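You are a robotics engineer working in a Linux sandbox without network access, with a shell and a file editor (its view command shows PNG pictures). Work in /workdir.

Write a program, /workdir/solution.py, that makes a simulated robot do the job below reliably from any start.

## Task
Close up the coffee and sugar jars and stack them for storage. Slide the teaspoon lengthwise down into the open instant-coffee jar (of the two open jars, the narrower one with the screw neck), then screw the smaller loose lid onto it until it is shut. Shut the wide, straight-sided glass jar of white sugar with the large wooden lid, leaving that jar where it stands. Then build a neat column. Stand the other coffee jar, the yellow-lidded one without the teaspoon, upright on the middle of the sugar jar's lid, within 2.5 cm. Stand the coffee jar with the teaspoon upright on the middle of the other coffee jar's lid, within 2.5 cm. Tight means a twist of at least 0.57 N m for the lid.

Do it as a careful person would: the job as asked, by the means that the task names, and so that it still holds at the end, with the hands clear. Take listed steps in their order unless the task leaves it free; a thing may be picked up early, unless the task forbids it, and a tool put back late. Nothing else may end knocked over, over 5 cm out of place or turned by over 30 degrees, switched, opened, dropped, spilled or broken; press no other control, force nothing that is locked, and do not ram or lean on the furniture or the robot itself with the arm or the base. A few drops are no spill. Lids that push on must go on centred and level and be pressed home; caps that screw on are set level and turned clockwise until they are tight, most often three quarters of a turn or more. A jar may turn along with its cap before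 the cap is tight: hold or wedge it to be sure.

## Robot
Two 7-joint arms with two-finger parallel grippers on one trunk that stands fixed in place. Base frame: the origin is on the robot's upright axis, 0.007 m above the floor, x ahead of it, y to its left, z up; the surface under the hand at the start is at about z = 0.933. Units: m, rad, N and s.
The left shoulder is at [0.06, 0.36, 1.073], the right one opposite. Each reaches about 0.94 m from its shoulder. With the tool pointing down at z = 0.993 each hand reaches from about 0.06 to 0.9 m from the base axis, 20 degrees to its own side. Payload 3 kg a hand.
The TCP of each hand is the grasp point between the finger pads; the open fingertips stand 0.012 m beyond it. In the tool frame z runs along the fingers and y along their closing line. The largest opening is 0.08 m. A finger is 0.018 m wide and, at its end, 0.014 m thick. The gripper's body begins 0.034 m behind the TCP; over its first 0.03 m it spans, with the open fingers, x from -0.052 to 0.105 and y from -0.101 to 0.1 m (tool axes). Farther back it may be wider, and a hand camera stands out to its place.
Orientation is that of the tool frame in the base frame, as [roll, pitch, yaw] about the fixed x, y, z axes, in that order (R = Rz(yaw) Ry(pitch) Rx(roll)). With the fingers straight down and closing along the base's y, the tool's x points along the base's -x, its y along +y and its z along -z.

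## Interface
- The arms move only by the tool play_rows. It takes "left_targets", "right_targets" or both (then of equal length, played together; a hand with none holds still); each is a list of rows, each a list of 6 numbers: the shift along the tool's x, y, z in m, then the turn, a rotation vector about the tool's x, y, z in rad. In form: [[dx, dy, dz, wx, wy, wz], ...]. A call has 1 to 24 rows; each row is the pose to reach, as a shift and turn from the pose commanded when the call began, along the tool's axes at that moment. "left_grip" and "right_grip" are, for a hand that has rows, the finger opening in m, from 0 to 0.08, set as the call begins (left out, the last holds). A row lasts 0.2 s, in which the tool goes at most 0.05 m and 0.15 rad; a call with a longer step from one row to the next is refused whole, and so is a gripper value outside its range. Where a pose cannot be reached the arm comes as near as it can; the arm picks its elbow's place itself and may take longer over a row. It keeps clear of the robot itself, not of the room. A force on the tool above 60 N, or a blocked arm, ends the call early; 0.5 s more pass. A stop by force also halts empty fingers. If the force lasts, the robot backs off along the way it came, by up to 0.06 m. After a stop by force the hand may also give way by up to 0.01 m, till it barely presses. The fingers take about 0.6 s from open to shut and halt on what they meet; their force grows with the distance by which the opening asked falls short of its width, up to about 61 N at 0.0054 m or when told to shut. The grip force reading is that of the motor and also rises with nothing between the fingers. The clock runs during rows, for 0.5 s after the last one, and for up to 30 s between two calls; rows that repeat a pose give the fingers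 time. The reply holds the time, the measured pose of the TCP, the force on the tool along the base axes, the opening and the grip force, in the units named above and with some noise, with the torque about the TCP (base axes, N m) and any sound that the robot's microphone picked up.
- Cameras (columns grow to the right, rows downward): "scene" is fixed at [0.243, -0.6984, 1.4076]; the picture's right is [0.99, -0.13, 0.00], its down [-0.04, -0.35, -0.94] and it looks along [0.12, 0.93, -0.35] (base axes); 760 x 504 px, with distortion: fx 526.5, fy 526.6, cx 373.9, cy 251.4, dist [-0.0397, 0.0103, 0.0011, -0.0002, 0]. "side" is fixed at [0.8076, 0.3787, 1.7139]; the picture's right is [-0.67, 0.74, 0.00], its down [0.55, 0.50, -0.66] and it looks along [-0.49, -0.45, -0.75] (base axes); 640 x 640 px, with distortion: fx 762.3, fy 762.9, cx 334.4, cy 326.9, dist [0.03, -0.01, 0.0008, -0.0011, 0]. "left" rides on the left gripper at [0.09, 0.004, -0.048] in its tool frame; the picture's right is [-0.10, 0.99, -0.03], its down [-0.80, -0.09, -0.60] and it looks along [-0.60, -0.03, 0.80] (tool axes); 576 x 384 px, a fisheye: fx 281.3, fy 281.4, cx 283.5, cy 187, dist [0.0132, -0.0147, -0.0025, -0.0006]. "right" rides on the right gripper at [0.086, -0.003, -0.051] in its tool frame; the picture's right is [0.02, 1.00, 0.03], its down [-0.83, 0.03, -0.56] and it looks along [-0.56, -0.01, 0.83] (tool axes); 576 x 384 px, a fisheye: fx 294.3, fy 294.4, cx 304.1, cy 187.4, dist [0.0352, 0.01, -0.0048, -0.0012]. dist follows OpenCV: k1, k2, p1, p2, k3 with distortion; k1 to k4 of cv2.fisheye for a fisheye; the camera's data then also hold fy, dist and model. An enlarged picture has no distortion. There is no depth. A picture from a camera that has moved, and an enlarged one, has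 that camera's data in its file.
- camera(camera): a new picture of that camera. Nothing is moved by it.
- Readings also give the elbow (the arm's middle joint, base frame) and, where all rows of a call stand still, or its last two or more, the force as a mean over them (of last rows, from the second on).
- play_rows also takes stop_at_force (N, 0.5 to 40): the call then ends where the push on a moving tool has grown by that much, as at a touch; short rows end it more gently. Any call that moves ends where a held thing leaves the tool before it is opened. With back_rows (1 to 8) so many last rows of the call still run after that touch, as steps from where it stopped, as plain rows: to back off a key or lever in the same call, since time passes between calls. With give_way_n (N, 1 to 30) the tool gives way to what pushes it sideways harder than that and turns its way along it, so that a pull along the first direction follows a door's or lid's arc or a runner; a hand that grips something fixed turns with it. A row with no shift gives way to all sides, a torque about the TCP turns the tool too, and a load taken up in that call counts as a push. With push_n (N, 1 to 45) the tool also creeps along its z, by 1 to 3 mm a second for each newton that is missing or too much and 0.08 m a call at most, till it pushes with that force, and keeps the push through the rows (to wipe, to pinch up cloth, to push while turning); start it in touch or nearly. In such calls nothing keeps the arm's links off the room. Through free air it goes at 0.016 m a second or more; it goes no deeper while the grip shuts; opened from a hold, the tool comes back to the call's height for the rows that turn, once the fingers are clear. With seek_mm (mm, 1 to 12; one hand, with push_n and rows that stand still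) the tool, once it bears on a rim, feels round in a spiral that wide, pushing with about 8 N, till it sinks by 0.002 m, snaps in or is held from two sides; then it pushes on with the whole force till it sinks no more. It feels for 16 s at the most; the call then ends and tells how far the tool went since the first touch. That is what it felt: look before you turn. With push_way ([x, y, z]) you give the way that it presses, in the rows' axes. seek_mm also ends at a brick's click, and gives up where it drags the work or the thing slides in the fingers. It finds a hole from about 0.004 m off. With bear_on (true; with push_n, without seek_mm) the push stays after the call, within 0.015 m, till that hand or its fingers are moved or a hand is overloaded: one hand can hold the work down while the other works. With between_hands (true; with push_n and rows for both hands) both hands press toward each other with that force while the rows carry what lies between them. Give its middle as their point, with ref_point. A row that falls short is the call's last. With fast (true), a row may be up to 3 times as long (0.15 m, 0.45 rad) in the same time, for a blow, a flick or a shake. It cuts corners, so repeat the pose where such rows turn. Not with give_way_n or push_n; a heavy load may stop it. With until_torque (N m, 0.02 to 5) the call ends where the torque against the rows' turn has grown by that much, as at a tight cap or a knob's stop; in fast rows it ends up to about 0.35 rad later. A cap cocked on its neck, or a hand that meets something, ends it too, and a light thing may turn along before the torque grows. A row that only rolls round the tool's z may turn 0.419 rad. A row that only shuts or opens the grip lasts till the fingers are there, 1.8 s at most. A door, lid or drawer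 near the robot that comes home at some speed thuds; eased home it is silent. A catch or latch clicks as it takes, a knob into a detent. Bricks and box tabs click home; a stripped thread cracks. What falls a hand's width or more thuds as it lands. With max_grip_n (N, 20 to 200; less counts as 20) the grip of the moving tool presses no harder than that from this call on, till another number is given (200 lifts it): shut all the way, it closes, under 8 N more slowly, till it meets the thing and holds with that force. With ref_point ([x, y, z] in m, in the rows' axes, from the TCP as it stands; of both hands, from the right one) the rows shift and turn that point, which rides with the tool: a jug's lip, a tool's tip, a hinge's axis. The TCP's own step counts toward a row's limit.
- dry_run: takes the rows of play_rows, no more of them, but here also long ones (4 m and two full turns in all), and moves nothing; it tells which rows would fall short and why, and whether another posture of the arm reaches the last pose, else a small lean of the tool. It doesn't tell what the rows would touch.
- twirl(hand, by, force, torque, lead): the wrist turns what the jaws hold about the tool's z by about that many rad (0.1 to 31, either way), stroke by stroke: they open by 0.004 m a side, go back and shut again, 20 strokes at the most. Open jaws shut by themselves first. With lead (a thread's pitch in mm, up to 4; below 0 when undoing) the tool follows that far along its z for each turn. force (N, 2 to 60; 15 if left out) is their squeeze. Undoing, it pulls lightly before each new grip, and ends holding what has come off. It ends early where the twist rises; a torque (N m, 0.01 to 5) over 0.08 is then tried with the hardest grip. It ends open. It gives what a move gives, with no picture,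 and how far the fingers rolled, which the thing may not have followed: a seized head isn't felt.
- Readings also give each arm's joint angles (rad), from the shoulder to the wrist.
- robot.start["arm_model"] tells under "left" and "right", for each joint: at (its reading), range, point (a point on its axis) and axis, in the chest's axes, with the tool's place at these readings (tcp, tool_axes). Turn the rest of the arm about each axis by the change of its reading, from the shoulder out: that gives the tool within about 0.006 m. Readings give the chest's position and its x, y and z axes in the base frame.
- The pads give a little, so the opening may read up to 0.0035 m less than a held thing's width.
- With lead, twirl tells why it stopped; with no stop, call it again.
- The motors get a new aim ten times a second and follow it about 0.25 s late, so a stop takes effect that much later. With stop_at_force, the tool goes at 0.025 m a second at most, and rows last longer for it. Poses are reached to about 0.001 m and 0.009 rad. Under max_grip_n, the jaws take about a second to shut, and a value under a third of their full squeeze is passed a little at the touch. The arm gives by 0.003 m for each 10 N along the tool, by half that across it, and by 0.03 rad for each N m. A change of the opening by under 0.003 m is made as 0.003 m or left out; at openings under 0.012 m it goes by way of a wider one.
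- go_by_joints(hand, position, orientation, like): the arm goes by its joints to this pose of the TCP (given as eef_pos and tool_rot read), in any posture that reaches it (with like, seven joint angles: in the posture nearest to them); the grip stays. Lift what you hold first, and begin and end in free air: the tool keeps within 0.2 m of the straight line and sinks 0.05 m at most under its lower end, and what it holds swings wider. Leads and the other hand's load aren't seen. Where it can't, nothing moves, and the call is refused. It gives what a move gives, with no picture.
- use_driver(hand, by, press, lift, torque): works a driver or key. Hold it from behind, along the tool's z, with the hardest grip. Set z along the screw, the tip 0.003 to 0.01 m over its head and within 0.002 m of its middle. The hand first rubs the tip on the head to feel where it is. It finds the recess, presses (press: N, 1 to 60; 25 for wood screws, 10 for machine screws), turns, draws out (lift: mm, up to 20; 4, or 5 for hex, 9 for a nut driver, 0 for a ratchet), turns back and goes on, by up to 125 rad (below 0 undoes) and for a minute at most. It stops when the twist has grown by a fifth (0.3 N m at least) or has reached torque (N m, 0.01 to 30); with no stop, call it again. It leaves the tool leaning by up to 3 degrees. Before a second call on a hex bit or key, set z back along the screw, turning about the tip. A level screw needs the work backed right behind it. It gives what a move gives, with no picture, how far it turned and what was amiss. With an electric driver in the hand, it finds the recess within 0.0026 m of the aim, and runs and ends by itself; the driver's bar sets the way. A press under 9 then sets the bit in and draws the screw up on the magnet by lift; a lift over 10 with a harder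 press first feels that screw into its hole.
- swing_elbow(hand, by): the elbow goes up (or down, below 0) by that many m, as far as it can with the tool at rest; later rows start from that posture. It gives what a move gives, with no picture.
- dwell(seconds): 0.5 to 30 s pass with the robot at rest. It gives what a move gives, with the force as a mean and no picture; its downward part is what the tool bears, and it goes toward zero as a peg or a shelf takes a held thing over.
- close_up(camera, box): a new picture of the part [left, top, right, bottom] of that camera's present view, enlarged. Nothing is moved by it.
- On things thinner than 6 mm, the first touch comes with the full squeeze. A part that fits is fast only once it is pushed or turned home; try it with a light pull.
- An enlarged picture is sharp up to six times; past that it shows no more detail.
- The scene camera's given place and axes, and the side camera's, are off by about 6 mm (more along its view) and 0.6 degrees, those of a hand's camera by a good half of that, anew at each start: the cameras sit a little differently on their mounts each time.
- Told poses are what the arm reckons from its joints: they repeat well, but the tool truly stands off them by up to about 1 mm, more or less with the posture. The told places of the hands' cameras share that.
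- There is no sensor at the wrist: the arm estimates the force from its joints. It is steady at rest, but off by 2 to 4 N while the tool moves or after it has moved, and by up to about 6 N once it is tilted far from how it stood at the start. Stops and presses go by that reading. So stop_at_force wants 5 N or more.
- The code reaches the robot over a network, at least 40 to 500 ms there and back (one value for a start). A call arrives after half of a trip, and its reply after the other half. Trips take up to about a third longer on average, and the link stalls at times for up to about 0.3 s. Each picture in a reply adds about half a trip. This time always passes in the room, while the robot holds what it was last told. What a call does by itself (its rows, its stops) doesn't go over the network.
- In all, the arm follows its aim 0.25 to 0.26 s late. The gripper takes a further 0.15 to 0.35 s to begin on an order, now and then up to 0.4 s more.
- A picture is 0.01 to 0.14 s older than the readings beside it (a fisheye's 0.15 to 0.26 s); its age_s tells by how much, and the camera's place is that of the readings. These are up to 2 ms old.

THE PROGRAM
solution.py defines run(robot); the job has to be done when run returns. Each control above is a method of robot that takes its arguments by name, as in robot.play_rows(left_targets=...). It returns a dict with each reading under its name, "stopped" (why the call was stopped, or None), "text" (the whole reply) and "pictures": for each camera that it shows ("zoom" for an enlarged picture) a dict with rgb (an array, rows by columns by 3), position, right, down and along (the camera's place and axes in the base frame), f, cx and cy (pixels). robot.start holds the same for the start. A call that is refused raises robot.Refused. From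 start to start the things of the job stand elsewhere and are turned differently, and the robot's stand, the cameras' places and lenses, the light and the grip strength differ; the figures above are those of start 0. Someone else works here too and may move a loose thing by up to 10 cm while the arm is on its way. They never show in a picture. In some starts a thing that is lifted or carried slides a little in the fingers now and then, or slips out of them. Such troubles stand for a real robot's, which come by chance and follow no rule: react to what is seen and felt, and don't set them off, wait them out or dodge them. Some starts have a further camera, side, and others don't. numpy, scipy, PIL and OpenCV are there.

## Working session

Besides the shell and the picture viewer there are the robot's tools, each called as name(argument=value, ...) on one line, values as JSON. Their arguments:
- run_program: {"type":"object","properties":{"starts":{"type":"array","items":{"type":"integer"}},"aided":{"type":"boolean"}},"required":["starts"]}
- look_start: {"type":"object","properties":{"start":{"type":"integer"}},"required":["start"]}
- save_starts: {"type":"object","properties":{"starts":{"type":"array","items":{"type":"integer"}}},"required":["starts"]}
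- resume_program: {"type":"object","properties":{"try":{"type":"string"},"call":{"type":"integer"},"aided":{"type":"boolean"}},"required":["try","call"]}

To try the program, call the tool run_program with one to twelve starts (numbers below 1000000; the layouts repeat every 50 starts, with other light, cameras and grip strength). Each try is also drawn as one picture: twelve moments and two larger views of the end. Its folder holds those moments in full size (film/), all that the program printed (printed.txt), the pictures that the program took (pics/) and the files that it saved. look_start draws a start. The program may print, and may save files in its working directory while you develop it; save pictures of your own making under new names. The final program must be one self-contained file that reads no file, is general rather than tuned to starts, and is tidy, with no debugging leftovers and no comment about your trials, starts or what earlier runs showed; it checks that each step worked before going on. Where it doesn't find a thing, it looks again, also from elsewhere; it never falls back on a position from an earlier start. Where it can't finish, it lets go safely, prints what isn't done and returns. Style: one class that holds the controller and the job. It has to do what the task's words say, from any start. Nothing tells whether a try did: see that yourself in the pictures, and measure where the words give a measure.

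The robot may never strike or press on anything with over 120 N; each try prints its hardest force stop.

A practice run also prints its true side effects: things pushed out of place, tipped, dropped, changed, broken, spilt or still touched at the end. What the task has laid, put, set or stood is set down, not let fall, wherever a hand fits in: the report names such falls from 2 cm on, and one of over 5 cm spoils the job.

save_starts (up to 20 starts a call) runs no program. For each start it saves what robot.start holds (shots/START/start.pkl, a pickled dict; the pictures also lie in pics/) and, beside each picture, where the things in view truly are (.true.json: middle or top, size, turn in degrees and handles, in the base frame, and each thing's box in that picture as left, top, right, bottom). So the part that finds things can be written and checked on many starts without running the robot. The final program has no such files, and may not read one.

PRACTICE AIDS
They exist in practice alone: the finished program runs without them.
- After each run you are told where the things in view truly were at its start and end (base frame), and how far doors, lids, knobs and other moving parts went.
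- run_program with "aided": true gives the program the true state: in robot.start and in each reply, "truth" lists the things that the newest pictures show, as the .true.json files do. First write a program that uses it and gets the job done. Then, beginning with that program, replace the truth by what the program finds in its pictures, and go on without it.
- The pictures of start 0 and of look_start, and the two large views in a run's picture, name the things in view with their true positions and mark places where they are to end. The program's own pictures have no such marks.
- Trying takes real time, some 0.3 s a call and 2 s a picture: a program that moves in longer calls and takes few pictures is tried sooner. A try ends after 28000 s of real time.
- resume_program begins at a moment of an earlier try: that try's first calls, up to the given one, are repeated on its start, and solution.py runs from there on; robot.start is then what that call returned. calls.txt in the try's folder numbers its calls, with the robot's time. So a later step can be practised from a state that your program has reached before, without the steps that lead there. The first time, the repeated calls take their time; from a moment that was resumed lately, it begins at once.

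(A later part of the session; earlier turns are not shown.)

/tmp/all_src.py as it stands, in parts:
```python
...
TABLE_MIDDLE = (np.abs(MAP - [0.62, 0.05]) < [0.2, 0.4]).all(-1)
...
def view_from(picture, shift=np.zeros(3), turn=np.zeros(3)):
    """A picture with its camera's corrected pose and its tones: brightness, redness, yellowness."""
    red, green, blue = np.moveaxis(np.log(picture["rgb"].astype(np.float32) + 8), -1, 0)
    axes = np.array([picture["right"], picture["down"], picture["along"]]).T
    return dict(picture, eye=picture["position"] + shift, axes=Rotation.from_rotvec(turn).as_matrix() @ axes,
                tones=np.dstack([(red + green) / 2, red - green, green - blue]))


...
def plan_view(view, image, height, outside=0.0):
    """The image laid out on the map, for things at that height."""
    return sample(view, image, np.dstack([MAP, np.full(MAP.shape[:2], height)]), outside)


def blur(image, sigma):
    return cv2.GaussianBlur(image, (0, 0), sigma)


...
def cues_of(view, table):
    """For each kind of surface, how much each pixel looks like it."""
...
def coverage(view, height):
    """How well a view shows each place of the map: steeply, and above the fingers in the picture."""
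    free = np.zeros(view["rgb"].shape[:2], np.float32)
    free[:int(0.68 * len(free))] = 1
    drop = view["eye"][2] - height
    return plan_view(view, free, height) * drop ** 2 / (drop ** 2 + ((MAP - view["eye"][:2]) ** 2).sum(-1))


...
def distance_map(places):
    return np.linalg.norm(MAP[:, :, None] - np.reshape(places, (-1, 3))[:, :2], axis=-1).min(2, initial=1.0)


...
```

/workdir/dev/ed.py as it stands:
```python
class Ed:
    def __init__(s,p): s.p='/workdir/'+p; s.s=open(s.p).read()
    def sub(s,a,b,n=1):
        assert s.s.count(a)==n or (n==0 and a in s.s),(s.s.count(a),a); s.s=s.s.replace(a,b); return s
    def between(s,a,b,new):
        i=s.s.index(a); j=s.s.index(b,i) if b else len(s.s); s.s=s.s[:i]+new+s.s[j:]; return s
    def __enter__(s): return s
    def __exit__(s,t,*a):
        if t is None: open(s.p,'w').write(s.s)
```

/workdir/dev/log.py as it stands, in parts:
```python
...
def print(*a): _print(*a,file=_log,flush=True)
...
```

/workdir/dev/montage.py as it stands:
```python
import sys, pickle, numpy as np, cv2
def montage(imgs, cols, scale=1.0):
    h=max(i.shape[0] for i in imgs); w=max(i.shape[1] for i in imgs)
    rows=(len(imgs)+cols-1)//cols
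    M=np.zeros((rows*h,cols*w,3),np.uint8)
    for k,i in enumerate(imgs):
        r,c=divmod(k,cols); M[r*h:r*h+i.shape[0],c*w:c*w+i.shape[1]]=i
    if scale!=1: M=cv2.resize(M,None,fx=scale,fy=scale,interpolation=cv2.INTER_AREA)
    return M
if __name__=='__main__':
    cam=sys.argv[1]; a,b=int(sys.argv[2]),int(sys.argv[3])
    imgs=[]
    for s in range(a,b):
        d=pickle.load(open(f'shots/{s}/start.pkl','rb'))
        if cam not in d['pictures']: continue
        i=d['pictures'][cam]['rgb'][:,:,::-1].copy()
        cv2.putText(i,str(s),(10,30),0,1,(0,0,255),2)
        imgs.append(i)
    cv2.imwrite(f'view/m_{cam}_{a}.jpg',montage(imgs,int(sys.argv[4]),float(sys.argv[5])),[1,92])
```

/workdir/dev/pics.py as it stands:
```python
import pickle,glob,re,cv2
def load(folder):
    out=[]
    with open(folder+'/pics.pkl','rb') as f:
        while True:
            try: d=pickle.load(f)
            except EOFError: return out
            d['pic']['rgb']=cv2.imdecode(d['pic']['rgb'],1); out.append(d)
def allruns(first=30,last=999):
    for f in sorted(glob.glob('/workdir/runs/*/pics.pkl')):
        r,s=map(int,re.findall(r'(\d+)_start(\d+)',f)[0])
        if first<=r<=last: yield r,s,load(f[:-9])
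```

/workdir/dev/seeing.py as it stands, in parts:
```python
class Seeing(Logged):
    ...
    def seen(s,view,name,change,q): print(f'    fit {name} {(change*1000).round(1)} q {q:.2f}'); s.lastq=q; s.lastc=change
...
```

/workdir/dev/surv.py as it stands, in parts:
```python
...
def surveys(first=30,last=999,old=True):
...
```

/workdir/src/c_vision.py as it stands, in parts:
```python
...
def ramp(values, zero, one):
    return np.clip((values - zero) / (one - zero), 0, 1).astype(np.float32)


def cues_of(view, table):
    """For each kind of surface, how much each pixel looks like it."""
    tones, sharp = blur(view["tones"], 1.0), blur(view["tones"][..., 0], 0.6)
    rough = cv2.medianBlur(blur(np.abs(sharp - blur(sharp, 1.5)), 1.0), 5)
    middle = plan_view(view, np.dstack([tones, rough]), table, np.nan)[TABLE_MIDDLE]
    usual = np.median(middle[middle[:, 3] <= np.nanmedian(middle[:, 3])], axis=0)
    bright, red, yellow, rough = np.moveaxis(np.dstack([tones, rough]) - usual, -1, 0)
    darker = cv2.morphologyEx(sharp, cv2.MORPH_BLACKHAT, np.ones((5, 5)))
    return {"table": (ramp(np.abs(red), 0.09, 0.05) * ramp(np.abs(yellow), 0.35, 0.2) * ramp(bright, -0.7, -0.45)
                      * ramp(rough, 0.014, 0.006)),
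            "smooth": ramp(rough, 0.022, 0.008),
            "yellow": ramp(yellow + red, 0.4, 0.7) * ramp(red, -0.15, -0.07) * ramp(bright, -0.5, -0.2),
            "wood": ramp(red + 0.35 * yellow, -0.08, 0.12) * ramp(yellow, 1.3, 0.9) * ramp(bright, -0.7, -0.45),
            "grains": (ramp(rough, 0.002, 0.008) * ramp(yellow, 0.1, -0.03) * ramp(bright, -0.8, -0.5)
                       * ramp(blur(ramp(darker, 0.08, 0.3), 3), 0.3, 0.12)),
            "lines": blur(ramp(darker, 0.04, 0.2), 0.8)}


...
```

```bash
cd /workdir && sed -n 1,290p src/f_job.py
```

```text
    # ------------------------------------------------------------ taking and setting down

    def reach_for(self, name, grasps, gap=OPEN, make_room=True):
        """Bring one hand or both close over a thing and see that it is still there.

        grasps gives the options, whose paths begin with a hovering and a gripping pose.
        """
        for turn in range(7):
            self.locate(name)
            if self.looks[name] == "fallen":
                self.stand_up(name)
                continue
            if make_room and turn < 4 and self.make_room(name, grasps, gap, ["jar", "full"] + [name] * (name == "wood")):
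                continue
            paths = self.begin(grasps(), f"reach the {NAMES[name]}", gap, (name,))
            if self.still_there(next(iter(paths)), name):
                return paths
        raise Trouble(f"the {NAMES[name]} does not stay where it was seen")

    def make_room(self, name, grasps, gap, movable):
        """If a thing is hard to get at, shift one of the movable things. Tells whether it did."""
        self.rise()
        _, shifts = self.best_shifts([other for other in movable if self.on_table(other)],
                                     lambda: self.weigh(grasps(), gap, (name,))[0].min(), HOPELESS / 2)
        for other, spot in shifts[:1]:
            self.drag_lid(spot) if other == "wood" else self.carry(other, spot, make_room=False)
        return bool(shifts)

    def best_shifts(self, movable, cost_of, limit):
        """The least cost, up to a limit, of shifting the movable things in turn and going on; and those shifts."""
        if not movable:
            return min(cost_of(), limit), []
        name, was = movable[0], self.things[movable[0]]
        best, shifts = self.best_shifts(movable[1:], cost_of, limit)
        for spot in self.free_spots(name)[:10 if name == "wood" else 2]:
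            price = SHIFT_PRICES[self.looks[name]] + 6 * np.linalg.norm(spot - was)
            if price + 1 < best:
                options = self.lid_strokes(spot) if name == "wood" else self.jar_grasps(name, spot)
                price += 0.5 * self.weigh(options, OPEN, (name,))[0].min()
            if price + 1 < best:
                self.things[name] = spot
                cost, later = self.best_shifts(movable[1:], cost_of, best - price)
                self.things[name] = was
                if price + cost < best - 0.01:
                    best, shifts = price + cost, [(name, spot), *later]
        return best, shifts

    def free_spots(self, name):
        """Bare places on the table for a thing: the roomiest and handiest first."""
        here, slides = self.things[name][:2], name == "wood"
        others = np.array([place[:2] for other, place in self.things.items() if other != name])
        way = here + np.linspace(0.3 if slides else 1, 1, 8)[:, None, None] * (SPOTS - here)
        apart = np.linalg.norm(way[:, :, None] - others, axis=3)
        price = (3 * (ramp(apart[-1], 0.24 if slides else 0.4, 0) ** 2).sum(1) + ramp(on_map(self.room, SPOTS), 0.1, -0.1)
                 + np.linalg.norm(SPOTS - [0.45, 0.05], axis=1) + 0.5 * np.linalg.norm(SPOTS - here, axis=1))
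        free = (apart.min((0, 2)) > 0.11) & (on_map(self.room, way).min(0) > (0.045 if slides else 0.07))
        spots = []
        for spot in SPOTS[free][price[free].argsort()]:
            if all(np.linalg.norm(spot - other[:2]) > 0.05 for other in [here, *spots]):
                spots.append(np.r_[spot, self.table])
        return spots

    def touch_down(self, hand, height, margin=0.012):
        """Lower the hand until it meets something at about that height; returns how far above."""
        if self.aim[hand][2] > height + margin:
            self.go({hand: at_height(self.aim[hand], height + margin)}, 0.06)
        stopped = self.move({hand: at_height(self.aim[hand], height - 0.012)}, 0.008, stop_at_force=6)
        if not stopped or "row's line" not in stopped:
            raise Trouble(stopped or f"nothing was felt under the {hand} hand")
        return self.measured(hand)[2] - height

    def seize(self, hand, name, least, most, force=200):
        """Shut the fingers on a thing that has to be between least and most wide."""
        before = self.reading(hand, "finger_gap")
        if not least < self.grip(hand, 0, force) < most:
            self.grip(hand, before)
            raise Trouble(f"the fingers missed the {NAMES[name]}")
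        self.held[hand] = name

    def lift(self, hand, height):
        """Raise what a hand has seized. If the opening shows that it has slid, set it back."""
        start, width = self.aim[hand], self.reading(hand, "finger_gap")
        settling = 0.0015 if sideways(start) else 0.0006
        for up, speed in ((0.035, 0.05), (height, 0.12)):
            self.go({hand: raised(start, up)}, speed)
            if not -settling < self.reading(hand, "finger_gap") - width < 0.003:
                self.touch_down(hand, start[2], 0.08)
                self.release(hand)
                raise Trouble(f"the {hand} hand has lost its firm hold")

    def release(self, hand, gap=OPEN):
        """Loosen the fingers and then, unless gap is None, open them. A very small last step would be left out."""
        loose = self.reading(hand, "finger_gap") + 0.005
        if loose < OPEN - 0.005:
            self.grip(hand, loose)
        if gap:
            self.grip(hand, gap)
        self.held.pop(hand, None)

    def jar_grasps(self, name, foot):
        """Ways to take a jar, best by its waist, and bring its foot over the given point."""
        start, top, options = self.things[name], SIZES[self.looks[name]][1] - CAP_HOLD - 0.008, []
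        rise = max(foot[2] + 0.035 - start[2], 0.21 * self.on_table(name))
        holds = [(WAIST, np.pi / 2, 0.07, 0)] + [(top, tilt, 0, 6 + tilt) for tilt in np.radians([0, 25, 50, 80])]
        for hand, heading, swing, (height, tilt, run_in, price) in itertools.product(
                HANDS, HEADINGS, (0, -0.7, 0.7, -1.4, 1.4), holds):
            grasp, near = (pose_at(point + [0, 0, height], turn, tilt, (0, 0, 0.002 + 0.002 * tilt))
                           for point, turn in ((start, heading), (foot + [0, 0, LAST_STRETCH], heading + swing)))
            before, lifted = backed(grasp, run_in), raised(grasp, rise)
            path = [at_height(before, start[2] + top + 0.07), before, grasp, lifted, at_height(near, lifted[2]),
                    near, backed(near, 0.07)]
            options.append(({hand: path}, price + 0.2 * abs(swing)))
        return options

    def carry(self, name, foot, make_room=True):
        (hand, path), = self.reach_for(name, lambda: self.jar_grasps(name, foot), OPEN, make_room).items()
        _, before, grasp, lifted, over, near, _ = path
        self.creep({hand: before})
        self.creep({hand: grasp})
        self.seize(hand, name, 0.054, 0.077)
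        self.lift(hand, lifted[2] - grasp[2])
        self.go({hand: over}, 0.12)
        self.set_down(hand, near, foot)

    def set_down(self, hand, near, foot):
        """Lower a held thing by the last stretch until it stands at foot, and draw the hand back."""
        self.place(self.held[hand], foot)
        self.touch_down(hand, near[2] - LAST_STRETCH, LAST_STRETCH)
        self.release(hand)
        self.go({hand: backed(self.aim[hand], 0.07)}, 0.04)

    def stand_up(self, name):
        """Take a fallen jar by its cap and raise it, with the edge of its foot just over the table."""
        def raisings():
            (radius, height), yaw, options = SIZES[name], self.yaws[name], []
            angles = np.linspace(0, np.pi / 2, 5)
            caps = self.things[name] + np.c_[np.outer((height / 2 - CAP_HOLD) * np.cos(angles), compass(yaw)),
                                             (radius - 0.002) * np.cos(angles) + (height - 0.004) * np.sin(angles)]
            for hand, (turn, tilt) in itertools.product(HANDS, RAISING_GRIPS):
                arc = [pose_at(cap, yaw + turn, tilt + np.cos(turn) * angle, (0, 0, 0.003))
                       for cap, angle in zip(caps, angles)]
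                options.append(({hand: [raised(arc[0], 0.08), *arc, raised(backed(arc[-1], 0.06), 0.03)]}, 0))
            return options

        if self.make_room(name, raisings, OPEN, list({"full", "jar"} - {name})):
            return
        (hand, (_, grasp, *arc, away)), = self.begin(raisings(), f"raise the {NAMES[name]}", OPEN, (name,)).items()
        self.creep({hand: grasp})
        self.seize(hand, name, 0.054, 0.072)
        for pose in arc:
            self.go({hand: pose}, 0.06)
        self.touch_down(hand, arc[-1][2] - 0.008)
        self.release(hand)
        self.looks[name] = "full"
        self.place(name, self.things[name])
        self.go({hand: away}, 0.06)

    def hold_of(self, hand):
        """Where the TCP is over the foot of the thing in that hand."""
        name, by_waist = self.held[hand], sideways(self.aim[hand])
        return np.array([0, 0, 0.014 if name == "spoon" else WAIST if by_waist else SIZES[name][1] - CAP_HOLD])

    def put_down(self, hand):
        """Set what a hand holds on the table: where there is most room, or where it came from."""
        name, here, hold, options = self.held[hand], self.aim[hand], self.hold_of(hand) + [0, 0, LAST_STRETCH], []
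        spots = self.free_spots(name)[:3] + [np.r_[self.things[name][:2], self.table]] * self.on_table(name)
        for (rank, spot), swing in itertools.product(enumerate(spots), np.arange(-3, 3.1, 0.25)):
            near = pose_at(spot + hold, here[3] + swing, 0.76 if name == "spoon" else here[4])
            over = raised(near, 0.17)
            options.append(({hand: [here, at_height(here, max(here[2], over[2])), over, near, backed(near, 0.07)]},
                            0.5 * rank + 0.1 * abs(swing)))
        _, up, over, near, _ = self.plan(options, f"put the {NAMES[name]} down", from_here=(hand,))[0][hand]
        self.go({hand: up}, 0.1)
        self.go({hand: over})
        self.set_down(hand, near, near[:3] - hold)

    def meeting_places(self):
        """Places for the hands to meet, each with a price that is low over bare table."""
        return zip(MEETING_PLACES, 2 * ramp(on_map(self.room, MEETING_PLACES), 0.1, 0))

    # ------------------------------------------------------------ the teaspoon

    def spoon_insertions(self, hand):
        x, y, rim = self.top_of("jar")
        return [({hand: [[x, y, rim + height, heading, 0] for height in (SPOON_LENGTH + 0.015, -0.01, 0.05)]}, 0)
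                for heading in HEADINGS]

    def spoon_grasps(self):
        """Grips across the stem that leave the end of the handle free for the other hand."""
        options = []
        for hand in HANDS:
            later = self.weigh(self.spoon_insertions(OTHER[hand]), 0.02, ("jar",))[0].min()
            for along, (turn, tilt, price) in itertools.product((-0.02, -0.012, -0.004), SPOON_GRIPS):
                point = [*(self.things["spoon"][:2] + along * compass(self.yaws["spoon"])), self.table]
                grasp = pose_at(point, self.yaws["spoon"] + turn, tilt, (-np.sign(tilt) * TIP_HALF_WIDTH, 0, TIP_AHEAD))
                options.append(({hand: [raised(grasp, 0.06), grasp, raised(grasp, 0.06)]},
                                later + price + 60 * (along + 0.02)))
        return options

    def pick_spoon(self):
        """Take the spoon off the table. Returns the hand, and the handle's end and way in its frame."""
        (hand, (hover, grasp, _)), = self.reach_for("spoon", self.spoon_grasps, 0.035).items()
        felt = self.touch_down(hand, grasp[2])
        self.go({hand: raised(self.aim[hand], 0.001)}, 0.02)
        self.seize(hand, "spoon", 0.003, 0.016, 40)
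        self.correct({"table": np.eye(1)}, np.array([felt]), 0.0006 ** 2)
        way = np.r_[compass(self.yaws["spoon"]), 0]
        end = np.r_[self.things["spoon"][:2], self.table + 0.005] - SPOON_LENGTH / 2 * way
        end, way = (end - self.measured(hand)[:3]) @ self.tool_axes(hand), way @ self.tool_axes(hand)
        self.go({hand: hover}, 0.06)
        return hand, end, way

    def hand_over(self, giver, end, way):
        """Let the other hand take the end of the handle, in line with its fingers."""
        taker, options = OTHER[giver], []
        for ((x, y), price), heading, slant in itertools.product(self.meeting_places(), HEADINGS, np.radians([25, 50])):
            point, facing = [x, y, self.table + 0.38], np.sign(way[0])
            offer = pose_at(point, heading + np.pi * (facing < 0), facing * slant - np.arctan2(way[0], way[2]),
                            end + 0.004 * way)
            for take in (pose_at(point, heading, slant), pose_at(point, heading + np.pi, -slant)):
                options.append(({giver: [offer, offer, backed(offer, 0.1)],
                                 taker: [backed(take, 0.14), take, take]}, price))
        paths = self.begin(options, "hand the teaspoon over", 0.035)
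        self.go({taker: paths[taker][1]}, 0.08)
        self.seize(taker, "spoon", 0.004, 0.016, 40)
        self.release(giver, 0.035)
        self.go({giver: paths[giver][2]})
        return taker

    def insert_spoon(self):
        hand = self.hand_over(*self.pick_spoon())
        self.spoon_offered = True
        _, inside, out = self.reach_for("jar", partial(self.spoon_insertions, hand), 0.02, make_room=False)[hand]
        self.move({hand: inside}, 0.025, stop_at_force=6)
        if self.aim[hand][2] > inside[2] + 0.03:
            raise Trouble("the teaspoon met something on its way into the jar")
        self.release(hand, None)
        self.go({hand: out}, 0.04)

    def stow_spoon(self):
        if not (self.spoon_offered and self.spoon_in_jar()):
            self.insert_spoon()
            if not self.spoon_in_jar():
                self.locate("jar")
                raise Trouble("the teaspoon does not show in the jar")
        del self.things["spoon"], self.looks["spoon"]

    # ------------------------------------------------------------ the screw cap

    def screwings(self, hands, stroke=STROKE):
        x, y, top = self.top_of("jar")
        keys = ((0.13, 0), (-CAP_HOLD, 0), (-CAP_HOLD, stroke), (0.19, stroke))
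        return [({hand: [[x, y, top + height, heading - turn, 0] for height, turn in keys]}, 0)
                for hand, heading in itertools.product(hands, FINE_HEADINGS)]

    def cap_grasps(self):
        options = []
        for hand in HANDS:
            later = self.weigh(self.screwings([hand]), OPEN, ("jar",))[0].min()
            for heading in FINE_HEADINGS:
                grasp = pose_at(self.top_of("cap") - [0, 0, CAP_HOLD], heading, 0)
                options.append(({hand: [raised(grasp, 0.07), grasp, raised(grasp, 0.07)]}, later))
        return options

    def seat_cap(self, hand, seat):
        """Lower the cap over the neck. Where it lands on the rim, the torque tells which way it is off."""
        for _ in range(14):
            if self.touch_down(hand, seat[2], 0.03) < 0.008:
                return
            on_rim = self.aim[hand]
            light = self.feel(hand)
            self.go({hand: raised(on_rim, -0.005)}, 0.02)
            twist = (self.feel(hand) - light)[3:]
            self.go({hand: raised(on_rim, 0.002)}, 0.02)
            self.go({hand: on_rim + [*(0.0008 * compass(np.arctan2(twist[0], -twist[1]))), 0.002, 0, 0]})
        raise Trouble("the cap did not drop over the neck")

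    def set_cap(self):
        (hand, (_, grasp, _)), = self.reach_for("cap", self.cap_grasps).items()
        self.creep({hand: grasp})
        self.seize(hand, "cap", *CAP_WIDTHS)
        self.lift(hand, 0.07)
        path = self.reach_for("jar", partial(self.screwings, [hand]), make_room=False)[hand]
        self.seat_cap(hand, raised(path[1], 0.006))
        self.held[hand] = "jar"
        self.looks["jar"] = "full"
        del self.things["cap"], self.looks["cap"]

    def hand_on_cap(self, stroke):
        """The hand that holds the cap on its jar. If none does, one takes it with room for that stroke."""
```

```bash
cd /workdir && sed -n 290,540p src/f_job.py; cat src/g_run.py; cat dev/mk.sh dev/seeing.py dev/t_find.py
```

```text
        """The hand that holds the cap on its jar. If none does, one takes it with room for that stroke."""
        if not self.held:
            (hand, path), = self.reach_for("jar", partial(self.screwings, HANDS, stroke)).items()
            self.go({hand: raised(path[1], 0.05)}, 0.08)
            self.creep({hand: raised(path[1], -0.003)})
            self.seize(hand, "jar", *CAP_WIDTHS)
        return next(iter(self.held))

    def screw_cap(self):
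        """Screw the cap down until it sinks no more and the jar turns along with it."""
        hand, drop = self.hand_on_cap(STROKE), PITCH * STROKE / (2 * np.pi)
        start = at_height(self.aim[hand], self.table + SIZES["jar"][1] - CAP_HOLD + 0.001)
        for stroke in range(4):
            if stroke:
                self.release(hand)
                self.go({hand: start}, 0.2)
                self.seize(hand, "jar", *CAP_WIDTHS)
            self.go({hand: raised(self.aim[hand], -0.0035)}, 0.02)
            before = self.measured(hand)[2]
            self.go({hand: self.aim[hand] - [0, 0, drop, STROKE, 0]})
            self.go({hand: at_height(self.aim[hand], self.measured(hand)[2])}, 0.02)
            print("sunk", before - self.aim[hand][2])
            if stroke and before - self.aim[hand][2] < 0.8 * drop:
                return
        raise Trouble("the cap does not run down its thread")

    def tighten_cap(self):
        """Lift the jar by its cap, take its waist with the other hand and twist the cap tight."""
        hand, options = self.hand_on_cap(0), []
        self.lift(hand, 0.195)
        helper, here = OTHER[hand], self.aim[hand]
        for ((x, y), price), back, side in itertools.product(self.meeting_places(), np.arange(-2.1, 4, 0.3), (0, np.pi)):
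            top = np.array([x, y, self.table + 0.40, here[3] + back, 0])
            waist = pose_at(top[:3] - [0, 0, SIZES["full"][1] - CAP_HOLD - WAIST], top[3] + side, -np.pi / 2,
                            (0, 0, 0.007))
            options.append(({hand: [here, top, top - [0, 0, 0, 1.2, 0]],
                             helper: [backed(waist, 0.14), waist, waist]}, price))
        paths, postures = self.plan(options, "hold the jar with both hands", from_here=(hand,))
        self.go({hand: paths[hand][1]})
        away, waist, _ = paths[helper]
        self.fly(helper, away, postures[helper])
        self.go({helper: waist}, 0.06, OPEN)
        self.seize(helper, "jar", 0.066, 0.079)
        self.twist(hand)
        self.release(helper)
        self.go({helper: away}, 0.08)
        self.park(helper)
        self.put_down(hand)

    def twist(self, hand):
        """Turn the cap against the other hand until both feel that it is tight."""
        def torque():
            return (self.feel(hand)[5] - self.reading(OTHER[hand], "torque")[2]) / 2

        def turn(angle, **options):
            return self.move({hand: self.aim[hand] - [0, 0, PITCH * angle / (2 * np.pi), angle, 0]}, 0.03, **options)

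        start = self.aim[hand]
        for _ in range(6):
            slack, felt = torque(), [0.0] * 3
            turn(0.8, until_torque=0.35)
            while felt[-1] < TIGHT and start[3] - self.aim[hand][3] < 1.1 and len(felt) < 60:
                turn(0.01 + 0.03 * (TIGHT - felt[-1]))
                felt.append(torque() - slack)
                print("torque", felt[-1])
            if felt[-1] >= TIGHT or sorted(felt)[-3] > TIGHT_ENOUGH:
                return
            self.grip(hand, OPEN)
            self.go({hand: start})
            self.grip(hand, 0)
        raise Trouble("the cap did not become tight")

    # ------------------------------------------------------------ the wooden lid

    def lid_strokes(self, spot):
        keys = [(self.things["wood"], 0.06), (self.things["wood"], 0), (spot, 0), (spot, 0.06)]
        return [({hand: [pose_at(place + [0, 0, SIZES["wood"][1] + up], heading, 0, (-aside, 0, TIP_AHEAD))
                         for place, up in keys]}, 30 * aside)
                for hand, heading, aside in itertools.product(HANDS, FINE_HEADINGS, (0, 0.02))]

    def drag_lid(self, spot):
        """Slide the wooden lid over the table under two fingertips."""
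        paths = self.reach_for("wood", partial(self.lid_strokes, spot), LID_GAP, make_room=False)
        (hand, (_, on, there, away)), = paths.items()
        level = on[2] + self.touch_down(hand, on[2]) - 0.004
        self.go({hand: at_height(on, level)}, 0.02)
        self.go({hand: at_height(there, level)}, 0.05)
        self.go({hand: away}, 0.06)
        self.place("wood", spot)

    def lid_grasps(self):
        """Ways to carry the lid, which is too wide for one hand, between the fingertips of both."""
        edge, over = self.top_of("wood") - [0, 0, 0.007], self.top_of("sugar") + [0, 0, 0.05]
        reach = np.sqrt(SIZES["wood"][0] ** 2 - (LID_GAP / 2) ** 2)
        keys = [(edge + [0, 0, 0.07], 0, 0.012), (edge, 0, 0.012), (edge, 0, -LID_SQUEEZE),
                (np.r_[edge[:2], over[2]], 0, -LID_SQUEEZE), (over, 1, -LID_SQUEEZE), (over, 1, 0.03)]
        options = []
        for bearing, tilts, swing in itertools.product(np.radians(np.arange(-190, 11, 10)), LID_TILTS, (0, -0.6, 0.6)):
            paths = {hand: [] for hand in HANDS}
            for (point, arrived, out), (hand, tilt) in itertools.product(keys, zip(HANDS, tilts)):
                inward = bearing + np.pi * (hand == "right") + swing * arrived
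                paths[hand].append(pose_at(point - (reach + out) * np.r_[compass(inward), 0], inward + np.pi * (tilt < 0),
                                           tilt, (np.sign(tilt) * TIP_HALF_WIDTH, 0, TIP_AHEAD)))
            options.append((paths, abs(swing) + (tilts[0] != tilts[1])))
        return options

    def lay_lid(self):
        self.locate("sugar")
        paths = self.reach_for("wood", self.lid_grasps, LID_GAP)

        def hold(key, up, speed):
            self.go({hand: raised(pose, up) for hand, pose in stage(paths, key).items()}, speed)
            return np.linalg.norm((self.reading("left", "contact_force") - self.reading("right", "contact_force"))[:2]) / 2

        self.creep(stage(paths, 1))
        for key, up, speed in ((2, 0, 0.02), (2, 0.02, 0.04), (3, 0, 0.1), (4, 0, 0.1), (4, -0.02, 0.05)):
            if hold(key, up, speed) < 7:
                raise Trouble("the wooden lid is not between the hands")
        hold(4, -0.038, 0.015)
        hold(5, -0.038, 0.03)
        self.place("wood", self.top_of("sugar") - [0, 0, 0.009])
        hold(5, 0, 0.1)

    def press_lid(self):
        """Feel whether the lid lies level, and if so press it home. Otherwise returns its high side."""
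        top = self.top_of("wood") + [0, 0, TIP_AHEAD]
        ways = compass(np.radians([60, 180, 300]))
        points = np.vstack([top + 0.033 * np.c_[ways, np.zeros(3)], top])
        options = [({hand: [pose_at(point + [0, 0, 0.02], heading, 0) for point in points]}, 0)
                   for hand, heading in itertools.product(HANDS, HEADINGS)]
        (hand, path), = self.begin(options, "press the lid home", 0.004, ("sugar", "wood")).items()
        heights = []
        for hover in path:
            self.go({hand: at_height(self.aim[hand], hover[2])})
            self.go({hand: hover})
            heights.append(self.touch_down(hand, top[2], 0.02))
        print("heights", np.array(heights))
        level = self.lid_caught or np.ptp(heights) < 0.0025 and max(heights) < 0.006
        if level:
            self.push_down(hand)
        self.go({hand: raised(path[-1], 0.02)}, 0.05)
        return None if level else np.arctan2(*(heights[:3] @ ways)[::-1])

    def push_down(self, hand):
        """Press harder and harder, until the lid has snapped in under a firm push or the most is reached."""
        unloaded = self.feel(hand)[2]
        for _ in range(12):
            push = self.feel(hand)[2] - unloaded
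            if push > (FIRM_PUSH if self.lid_caught else MOST_PUSH):
                return
            self.go({hand: raised(self.aim[hand], -min(0.008, (MOST_PUSH + 3 - push) / 3500))}, 0.012)
        raise Trouble("the wooden lid could not be pressed home")

    def nudge_lid(self, side):
        """Push the lid from that side until it is flush with the jar's wall."""
        gap, rim = 0.06, self.top_of("sugar")
        flush = np.sqrt(SIZES["wood"][0] ** 2 - (gap / 2) ** 2) + TIP_HALF_WIDTH - 0.0015
        keys = ((0.025, 0.06), (0.025, 0.01), (0, 0.01), (0.015, 0.01), (0.015, 0.06))
        options = [({hand: [pose_at(rim + [*((flush + out) * compass(side + off)), up], side + off + turn, 0)
                            for out, up in keys]}, 10 * abs(off))
                   for hand, off, turn in itertools.product(HANDS, (0, -0.3, 0.3), (0, np.pi))]
        (hand, path), = self.begin(options, "centre the wooden lid", gap, ("sugar", "wood")).items()
        for pose, speed in zip(path[1:], (0.05, 0.01, 0.03, 0.1)):
            self.go({hand: pose}, speed)

    def shut_sugar(self):
        if self.on_table("wood"):
            self.lay_lid()
        for _ in range(5):
            high_side = self.press_lid()
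            if high_side is None:
                return
            self.nudge_lid(high_side)
        raise Trouble("the wooden lid does not lie level")

    # ------------------------------------------------------------ the column

    def stack(self, name, base):
        for _ in range(3):
            if not self.on_table(name):
                self.locate(name)
                if np.linalg.norm(self.things[name] - self.top_of(base)) < 0.012:
                    return
            if self.on_table(name):
                self.locate(base)
            if self.on_table("wood"):
                self.shut_sugar()
            if self.on_table(base):
                self.stack(base, "wood")
            self.carry(name, self.top_of(base))
        raise Trouble(f"the {NAMES[name]} does not stand on the middle of the {NAMES[base]}")

    # ------------------------------------------------------------ the whole job

    def take_stock(self):
        """Find all things, and make sure of the two glass jars before a hand goes down among them."""
        self.survey()
        self.locate("sugar")
        self.locate("jar")

    def recover(self):
        """After a mishap: draw the empty hands clear and set down what is still held."""
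        self.call("dwell", seconds=2)
        for hand, name in list(self.held.items()):
            if self.reading(hand, "finger_gap") < (0.0012 if name == "spoon" else 0.05):
                del self.held[hand]
                self.place(name, self.things[name])
            elif np.linalg.norm(self.aim[hand][:3] - self.hold_of(hand) - self.things[name]) < 0.012:
                self.release(hand)
        if len(self.held) == 2:
            self.release(list(self.held)[1])
        for hand in set(HANDS) - set(self.held) - self.parked:
            pose = self.aim[hand]
            at_a_jar = self.held or any(np.linalg.norm(pose[:2] - post[:2]) < 0.06 for post in self.posts())
            self.move({hand: backed(pose, 0.08) if at_a_jar else raised(pose, 0.06)}, 0.06)
        for hand in list(self.held):
            self.move({hand: raised(self.aim[hand], 0.03)}, 0.05)
            self.park(OTHER[hand])
            self.rise()
            self.put_down(hand)

    def run(self):
        steps = [("finding the things", self.take_stock),
                 ("putting the teaspoon into the coffee jar", self.stow_spoon),
                 ("setting the cap on that jar", self.set_cap),
                 ("screwing the cap down", self.screw_cap),
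                 ("tightening the cap", self.tighten_cap),
                 ("shutting the sugar jar", self.shut_sugar),
                 ("standing the full coffee jar on the sugar jar", lambda: self.stack("full", "wood")),
                 ("standing the jar with the teaspoon on top", lambda: self.stack("jar", "full"))]
        failures = 0
        while steps and failures < 5:
            try:
                steps[0][1]()
                steps, failures = steps[1:], 0
            except (Trouble, self.robot.Refused) as trouble:
                say(f"Trouble {self.n} while {steps[0][0]}: {trouble}")
                failures += 1
                self.shunned += self.last_begun.items()
                with contextlib.suppress(Trouble, self.robot.Refused):
                    self.recover()
        with contextlib.suppress(Trouble, self.robot.Refused):
            self.rise()
            for hand in HANDS:
                self.park(hand)
        say("Not done: " + "; ".join(what for what, _ in steps) if steps else "The job is done.")


def run(robot):
    Job(robot).run()
#!/bin/bash
# usage: mk.sh extra.py...   (resume helper: includes ARM)
cd /workdir
( cat src/[a-f]_*.py dev/log.py; python3 -c "
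import pickle;print('ARM=',pickle.load(open('shots/0/start.pkl','rb'))['arm_model'])"; cat "$@" ) > solution.py
class Seeing(Logged):
    """vision in control, truth only for the log"""
    KEEP=True
    def err(s,name):
        if name not in s.tr or name not in s.things: return '?'
        v=s.tr[name]; e=(s.things[name]-np.r_[v[:2],v[5]])*1000
        return ' '.join('%.1f'%x for x in e)+(' yaw %.1f'%np.degrees(wrap(s.yaws['spoon']-np.radians(v[3]))) if name=='spoon' else '')
    def seen(s,view,name,change,q): print(f'    fit {name} {(change*1000).round(1)} q {q:.2f}'); s.lastq=q; s.lastc=change
    def voted(s,name,m):
        i=np.unravel_index(m.argmax(),m.shape); d=np.linalg.norm(MAP-MAP[i],axis=-1)
        s.votes.append(f'{name[:2]}{name[-2:] if name[-2:]!=name[:2] else str()} {m[i]:.2f}/{(m*(d>0.06)).max():.2f}')
    def find_things(s,p,lost):
        s.votes=[]; r=super().find_things(p,lost)
        print('  survey',s.n,len(p),*s.votes,r); print('    errs',' | '.join(k+' '+s.err(k) for k in s.things))
        s.surveys=getattr(s,'surveys',0)+1
        if (r or s.surveys>1) and s.surveys<6: say('  survey',s.n,len(p),*s.votes,r)
        return r
    def picture(s,hand,point=None,radius=0):
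        p=super().picture(hand,point,radius)
        if s.KEEP:
            import inspect
            f=inspect.stack()[1]
            pickle.dump(dict(n=s.n,pic=dict(p,rgb=cv2.imencode('.png',p['rgb'])[1]),tag=getattr(s,'tag',None) or f.function,name=f.frame.f_locals.get('name'),tr=dict(s.tr),things=dict(s.things),mount=dict(s.mount),table=s.table,held=dict(s.held),looks=dict(s.looks),yaw=s.yaws.get('spoon'),yaws=dict(s.yaws),tcp=s.reading(hand,'eef_pos')),open('pics.pkl','ab'))
        return p
    def locate(s,name):
        super().locate(name); print('  located',name,s.err(name))
    def still_there(s,hand,name):
        ok=super().still_there(hand,name)
        (print if ok else say)(f'  there? {s.n} {name} {ok} {(s.lastc*1000).round(1)} q {s.lastq:.2f} true err',s.err(name))
        return ok
    def snap(s,tag,hand,point=None,radius=0,name=None):
        s.tag=tag; s.picture(hand,point,radius); s.tag=None
    def tip(s,hand,d): return s.reading(hand,'eef_pos')+s.tool_axes(hand)@np.array(d,float)
    def hand_over(s,giver,end,way):
        h=super().hand_over(giver,end,way); s.snap('taken',h)
        v=s.tr['spoon']; print('  spoon in hand',((v[:3]-s.reading(h,'eef_pos'))@s.tool_axes(h)*1000).round(0)); return h
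    def correct(s,slopes,error,noise):
        t=s.table; ok=super().correct(slopes,error,noise)
        if 'table' in slopes: print('  felt',error,ok,'table err before %.1f after %.1f'%((t-s.tr['sugar'][5])*1e3,(s.table-s.tr['sugar'][5])*1e3))
        elif not ok: print('    gate refused',error)
        return ok
    def drag_lid(s,spot):
        say('  drag',s.n,spot[:2]); super().drag_lid(spot); s.dragging=0
    def touch_down(s,hand,*a):
        import inspect
        s.dragging=inspect.stack()[1].function=='drag_lid'; return super().touch_down(hand,*a)
    def push_down(s,hand):
        super().push_down(hand); (print if s.lid_caught else say)('  pressed',s.reading(hand,'contact_force')[2],'caught',s.lid_caught)
    def carry(s,name,foot,make_room=True):
        if not make_room: say('  shift',s.n,name,foot[:2])
        super().carry(name,foot,make_room)
    def lift(s,hand,height):
        g=s.reading(hand,'finger_gap'); k=s.held[hand]
        try: super().lift(hand,height)
        finally: s.lifts=getattr(s,'lifts','')+f" {k[0]}{np.degrees(s.aim[hand][4]):.0f}:{(s.reading(hand,'finger_gap')-g)*1e4:.0f}"
    def floor(s,v): s.floors=getattr(s,'floors',[])+[int(v*1000)]
    def report(s):
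        for c in ('scene','side'):
            with contextlib.suppress(s.robot.Refused): s.call('camera',camera=c)
        t=s.tr; d=lambda a,b: ((t[a][:3]-t[b][:3])*1000).round(0).astype(int).tolist() if a in t and b in t else None
        say('END',s.n,'caught',s.lid_caught,'wood',d('wood','sugar'),'full',d('full','wood'),'jar',d('jar','full'),'cap',d('cap','jar'),'spoon',d('spoon','jar'),getattr(s,'floors',0),getattr(s,'lifts',''))
def run(robot):
    j=Seeing(robot); j.run(); j.report()
exec(open('/workdir/dev/env.py').read())
from surv import surveys
import os
class R: Refused=ValueError
r=R(); r.start=pickle.load(open('shots/0/start.pkl','rb'))
def sets():
    seen=set()
    for x in surveys():
        key=x[0].split('/')[-1]
        if key not in seen: seen.add(key); yield x
if __name__=='__main__':
  only=sys.argv[1:]
  for i,(lab,P,tr,T) in enumerate(sets()):
    if only and lab.split('/')[-1] not in only and only!=['ab'[i%2]]: continue
    j=Job(r); out=[]; j.seen=lambda *a:None
    def voted(name,m):
        d=np.linalg.norm(MAP-tr[name[:-2]][:2],axis=-1); a,b=m[d<0.015].max(),m[d>0.06].max()
        out.append(f'{name[:2]} {a*100:3.0f}/{b*100:<3.0f}'+('!' if b>0.6*a or a<1.5*LIKE_ENOUGH[name[:-2]] else ' '))
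    j.voted=voted
    miss=j.find_things(P,None)
    err=max(np.linalg.norm(j.things[k][:2]-tr[k][:2]) for k in j.things)
    print('%6s'%lab,*out,miss or '','xy %.0f T %.1f sd %.1f'%(err*1e3,(j.table-T)*1e3,j.doubt[12,12]**.5*1e3))
```

```bash
cd /workdir && cat dev/surv.py dev/env.py dev/v_sug.py; cat > dev/t_col4.py <<'E'
exec(open('/workdir/dev/env.py').read())
from surv import surveys
rows={k:[] for k in ('sugar','wood','cap','full')}; seen=set()
for lab,P,tr,T in surveys():
    key=lab.split('/')[-1]
    if key in seen: continue
    seen.add(key)
    for p in P:
        v=view_from(p)
        tones, sharp = blur(v["tones"], 1.0), blur(v["tones"][..., 0], 0.6)
        rough = cv2.medianBlur(blur(np.abs(sharp - blur(sharp, 1.5)), 1.0), 5)
        middle = plan_view(v, np.dstack([tones, rough]), T, np.nan)[TABLE_MIDDLE]
        usual = np.median(middle[middle[:, 3] <= np.nanmedian(middle[:, 3])], axis=0)
        F=np.dstack([tones,rough])-usual; C=cues_of(v,T)
        for k,z,r,cue in (('sugar',.113,.035,'grains'),('wood',.024,.035,'wood'),('cap',.026,.022,'yellow'),('full',.166,.022,'yellow')):
            m=distance_map(np.r_[tr[k][:2],0])<r
            if coverage(v,T+z)[m].min()<0.5: continue
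            rows[k].append([int(key),*np.median(plan_view(v,np.float32(F),T+z)[m],0),plan_view(v,C[cue],T+z)[m].mean(),*usual])
np.set_printoptions(suppress=True,linewidth=150)
for k,r in rows.items():
    r=np.array(r); print(k,len(r)); print(np.percentile(r[:,1:6],[0,3,50,97,100],axis=0).T.round(3))
    print(r[r[:,5].argsort()[:8]].round(3))
r=pickle.load(open('/tmp/rows.pkl','rb'))
for k in ('sugar','cap','full'):
    a=np.array(r[k]); print(k); print(a[a[:,5].argsort()[:6]].round(3))
E
time python dev/t_col4.py
```

```text
# all survey picture sets with truth: yields (label, pictures, truth{name:(x,y,yaw)}, T)
import numpy as np, itertools
from pics import allruns
def surveys(first=30,last=999,old=True):
    if old:
        from data import runs
        for s,D,L in runs():
            yield f'o{s}',[dict(d['pic'],hand=d['hand'],tool=d['R']) for d in D if d['tag']=='survey'],{k:np.array(L[k]) for k in ('cap','full','wood','sugar','jar','spoon')},L['T']
    for r,s,D in allruns(first,last):
        S=list(itertools.takewhile(lambda d:d['tag']=='survey',D))[:6]
        if not S: continue
        tr=S[-1]['tr']
        if len(tr)<6: continue
        yield f'{r}/{s}',[d['pic'] for d in S],{k:np.r_[v[:2],np.radians(v[3])] for k,v in tr.items()},tr['sugar'][5]
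        if (r,s)==(38,27):
            for k in (1,2):
                S=[d for d in D if d['tag']=='survey'][6*k:][:6]; tr=S[-1]['tr']
                yield f'{r}/{s}m{k}',[d['pic'] for d in S],{k:np.r_[v[:2],np.radians(v[3])] for k,v in tr.items()},tr['sugar'][5]
import sys,glob,pickle
sys.path.insert(0,'/workdir/dev')
for f in sorted(glob.glob('/workdir/src/*.py')): pass
exec(compile(''.join(open(f).read() for f in sorted(glob.glob('/workdir/src/*.py'))),'/tmp/all_src.py','exec'))
open('/tmp/all_src.py','w').write(''.join(open(f).read() for f in sorted(glob.glob('/workdir/src/*.py'))))
np.set_printoptions(suppress=True,precision=4,linewidth=160)
exec(open('/workdir/dev/env.py').read())
from pics import load
from montage import montage
D=[d for d in load('runs/'+sys.argv[1]) if d['tag']=='survey'][:6]; s=D[-1]['tr']['sugar']; T=s[5]
V=[view_from(d['pic']) for d in D]; C=[cues_of(v,T) for v in V]
ims=[]
for i in (4,5):
    ims+= [V[i]['rgb'][:,:,::-1].copy(), np.dstack([C[i]['table']*120,C[i]['grains']*255,C[i]['grains']*255]).astype(np.uint8)]
cv2.imwrite('view/a.jpg',montage(ims,2),[1,92])Traceback (most recent call last):
  File "/workdir/dev/t_col4.py", line 18, in <module>
    rows[k].append([int(key),*np.median(plan_view(v,np.float32(F),T+z)[m],0),plan_view(v,C[cue],T+z)[m].mean(),*usual])
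                    ~~~^^^^^
ValueError: invalid literal for int() with base 10: 'o0'

real	0m0.541s
user	0m0.636s
sys	0m0.081s
```

```bash
cd /workdir && sed -i "s/\[int(key),/[int(key.strip('o').split('m')[0]),/" dev/t_col4.py && time python dev/t_col4.py
```

```text
sugar 180
[[-0.337 -0.253 -0.036  0.174  0.263]
 [-0.174 -0.16  -0.05   0.057  0.075]
 [-0.563 -0.414 -0.172 -0.003  0.08 ]
 [ 0.007  0.009  0.019  0.037  0.049]
 [ 0.151  0.668  0.992  1.     1.   ]]
[[85.     0.03  -0.062  0.08   0.018  0.151  5.101  0.165  0.266  0.004]
 [85.     0.263 -0.081  0.062  0.015  0.258  4.906  0.171  0.268  0.005]
 [34.    -0.232 -0.089  0.026  0.021  0.571  4.955  0.203  0.326  0.003]
 [34.    -0.225 -0.093  0.022  0.027  0.595  4.966  0.204  0.328  0.003]
 [82.    -0.053 -0.078  0.02   0.018  0.61   4.774  0.118  0.28   0.003]
 [76.     0.008 -0.109 -0.005  0.009  0.667  4.711  0.102  0.228  0.004]
 [76.     0.155 -0.111 -0.01   0.008  0.671  4.686  0.103  0.228  0.004]
 [ 7.     0.088 -0.112 -0.178  0.007  0.764  4.734  0.179  0.435  0.004]]
wood 315
[[-0.455 -0.322 -0.057  0.138  0.234]
 [-0.028  0.016  0.164  0.294  0.352]
 [-0.213 -0.064  0.291  0.616  0.737]
 [-0.001  0.     0.002  0.003  0.004]
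 [ 0.684  0.943  1.     1.     1.   ]]
[[70.    -0.068 -0.028  0.242  0.001  0.684  4.921  0.263  0.36   0.003]
 [16.     0.009 -0.022  0.311  0.001  0.83   5.016  0.143  0.23   0.004]
 [70.    -0.163 -0.014  0.286  0.002  0.834  5.003  0.257  0.358  0.003]
 [70.    -0.064 -0.016  0.296  0.002  0.835  4.902  0.261  0.36   0.003]
 [70.    -0.115 -0.014  0.291  0.002  0.837  4.853  0.13   0.431  0.004]
 [70.    -0.248 -0.013  0.285  0.003  0.841  4.811  0.13   0.431  0.004]
 [12.     0.01   0.081  0.043  0.002  0.868  5.028  0.197  0.539  0.004]
 [24.    -0.455  0.285  0.405  0.004  0.909  4.863  0.057  0.474  0.006]]
cap 232
[[-0.186 -0.11   0.118  0.297  0.368]
 [-0.051 -0.008  0.159  0.314  0.353]
 [ 0.213  0.498  1.219  2.307  2.4  ]
 [-0.001 -0.001  0.     0.001  0.013]
 [ 0.019  0.858  1.     1.     1.   ]]
[[ 87.      0.153   0.166   0.213   0.      0.019   4.868   0.102   0.602   0.002]
 [ 10.      0.231   0.108   0.438   0.      0.472   4.926   0.249   0.415   0.004]
 [ 70.      0.091  -0.051   0.635   0.001   0.616   4.902   0.261   0.36    0.003]
 [ 87.      0.083   0.189   0.413   0.      0.657   4.844   0.102   0.602   0.002]
 [ 87.      0.114   0.192   0.452  -0.      0.837   4.812   0.101   0.599   0.003]
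 [ 35.      0.049   0.157   0.498   0.001   0.843   4.915   0.143   0.688   0.002]
 [124.     -0.091   0.174   0.498   0.002   0.852   4.994   0.099   0.551   0.006]
 [ 87.      0.089   0.188   0.479  -0.001   0.859   4.868   0.133   0.57    0.008]]
full 162
[[-0.23  -0.142  0.086  0.254  0.355]
 [-0.039  0.007  0.168  0.311  0.347]
 [ 0.198  0.472  1.139  2.395  2.56 ]
 [-0.002 -0.001 -0.     0.001  0.001]
 [ 0.027  0.865  1.     1.     1.   ]]
[[ 87.      0.136   0.169   0.198  -0.      0.027   4.868   0.102   0.602   0.002]
 [ 23.      0.235   0.048   0.413  -0.      0.281   4.551   0.15    0.344   0.004]
 [  6.      0.196   0.227   0.296  -0.      0.417   4.956   0.036   0.517   0.003]
 [ 73.      0.151  -0.009   0.59   -0.      0.557   4.981   0.195   0.47    0.005]
 [ 87.      0.086   0.186   0.462  -0.001   0.836   4.868   0.133   0.57    0.008]
 [124.     -0.012   0.177   0.489  -0.      0.87    4.813   0.198   0.526   0.008]
 [  5.     -0.23    0.104   1.566   0.      0.894   4.779   0.242   0.707   0.002]
 [ 86.     -0.06    0.23    0.474   0.001   0.896   5.112   0.087   0.423   0.004]]
sugar
[[204.      0.022  -0.072   0.049   0.017   0.397]
 [304.     -0.011  -0.084   0.036   0.016   0.484]
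 [ 34.     -0.43   -0.086   0.031   0.018   0.518]
 [336.      0.076  -0.132   0.011   0.014   0.668]
 [233.      0.01   -0.143   0.012   0.036   0.676]
 [209.     -0.329  -0.057   0.005   0.024   0.7  ]]
cap
[[ 12.      0.005   0.048   0.279   0.016   0.326]
 [312.      0.051  -0.054   0.535   0.014   0.41 ]
 [230.     -0.051   0.157   0.366   0.      0.431]
 [236.      0.103   0.188   0.396  -0.      0.606]
 [221.     -0.062   0.304   0.322   0.001   0.711]
 [ 62.      0.246   0.299   0.627   0.014   0.796]]
full
[[ 38.      0.21    0.181   0.098   0.      0.037]
 [223.      0.099   0.205   0.264  -0.      0.232]
 [ 69.     -0.07    0.13    0.362   0.      0.295]
 [210.      0.084   0.28    0.395  -0.      0.891]
 [326.      0.109   0.069   0.91    0.      0.908]
 [219.     -0.141   0.242   0.468   0.001   0.914]]
real	1m12.180s
user	1m10.387s
sys	0m3.818s
```

```bash
cd /workdir && (python dev/t_find.py a > /tmp/fa0.txt & python dev/t_find.py b > /tmp/fb0.txt; wait) && python - <<'E'
import sys; sys.path.insert(0,'dev')
from ed import Ed
with Ed('src/c_vision.py') as e:
    e.sub('ramp(rough, 0.002, 0.008) * ramp(yellow, 0.1, -0.03)','ramp(rough, 0.002, 0.008) * ramp(yellow + red, 0.22, 0.06)')
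E
(python dev/t_find.py a > /tmp/fa1.txt & python dev/t_find.py b > /tmp/fb1.txt; wait)
python - <<'E'
import re,numpy as np
def rd(k):
    d={}
    for f in 'ab':
        for l in open(f'/tmp/f{f}{k}.txt'):
            m=re.search(r'su +(\d+)/(\d+)',l); d[l.split()[0]]=(int(m[1]),int(m[2]))
    return d
a,b=rd(0),rd(1)
print(len(a))
for k in sorted(b,key=lambda k:-b[k][1]/max(b[k][0],1))[:14]: print(k,a[k],b[k])
print([ (k,a[k],b[k]) for k in sorted(b,key=lambda k:a[k][0])[:6]])
E
grep -h '!' /tmp/fa1.txt /tmp/fb1.txt
```

```text
75
50/81 (36, 28) (36, 29)
44/2 (29, 22) (29, 23)
30/11 (29, 21) (29, 21)
44/76 (28, 10) (35, 25)
o0 (35, 23) (35, 23)
44/75 (44, 24) (44, 28)
o13 (27, 17) (27, 17)
50/83 (42, 25) (42, 25)
o5 (37, 21) (37, 22)
31/0 (39, 23) (39, 23)
36/13 (34, 20) (34, 20)
50/124 (45, 25) (45, 26)
o11 (26, 14) (26, 15)
36/12 (44, 24) (44, 25)
[('50/85', (8, 9), (38, 13)), ('40/34', (25, 9), (43, 9)), ('o11', (26, 14), (26, 15)), ('o13', (27, 17), (27, 17)), ('50/82', (27, 12), (45, 15)), ('44/76', (28, 10), (35, 25))]
    o0 wo  34/5    ca  54/16   fu  59/1    su  35/23 ! ja  16/5    sp  98/25    xy 4 T 3.7 sd 4.5
   o13 wo  41/10   ca  40/16   fu  44/3    su  27/17 ! ja  13/4    sp  91/14    xy 6 T -1.5 sd 5.7
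 30/11 wo  36/5    ca  40/16   fu  62/4    su  29/21 ! ja  21/4    sp  64/17    xy 7 T -0.7 sd 3.6
 44/75 wo  34/7    ca  64/12   fu  73/1    su  44/28 ! ja  19/2    sp  87/25    xy 2 T -8.3 sd 2.4
    o5 wo  34/8    ca  58/14   fu  45/1    su  37/22 ! ja  15/3    sp  98/21    xy 4 T -3.6 sd 5.9
   o18 wo  27/13   ca  52/16   fu  65/1    su  44/15   ja   7/6  ! sp  93/34    xy 3 T 3.9 sd 5.7
 36/13 wo  42/9    ca  57/15   fu  60/4    su  34/20 ! ja  16/5    sp  94/23    xy 8 T 6.3 sd 2.6
  44/2 wo  33/12   ca  66/12   fu  59/4    su  29/23 ! ja   7/2    sp  92/48    xy 3 T -1.9 sd 3.2
 44/76 wo  31/7    ca  66/16   fu  69/15   su  35/25 ! ja  14/3    sp  96/24    xy 2 T 1.0 sd 2.4
 50/81 wo  32/13   ca  64/12   fu  62/8    su  36/29 ! ja  16/3    sp  97/12    xy 1 T -1.4 sd 2.8
```

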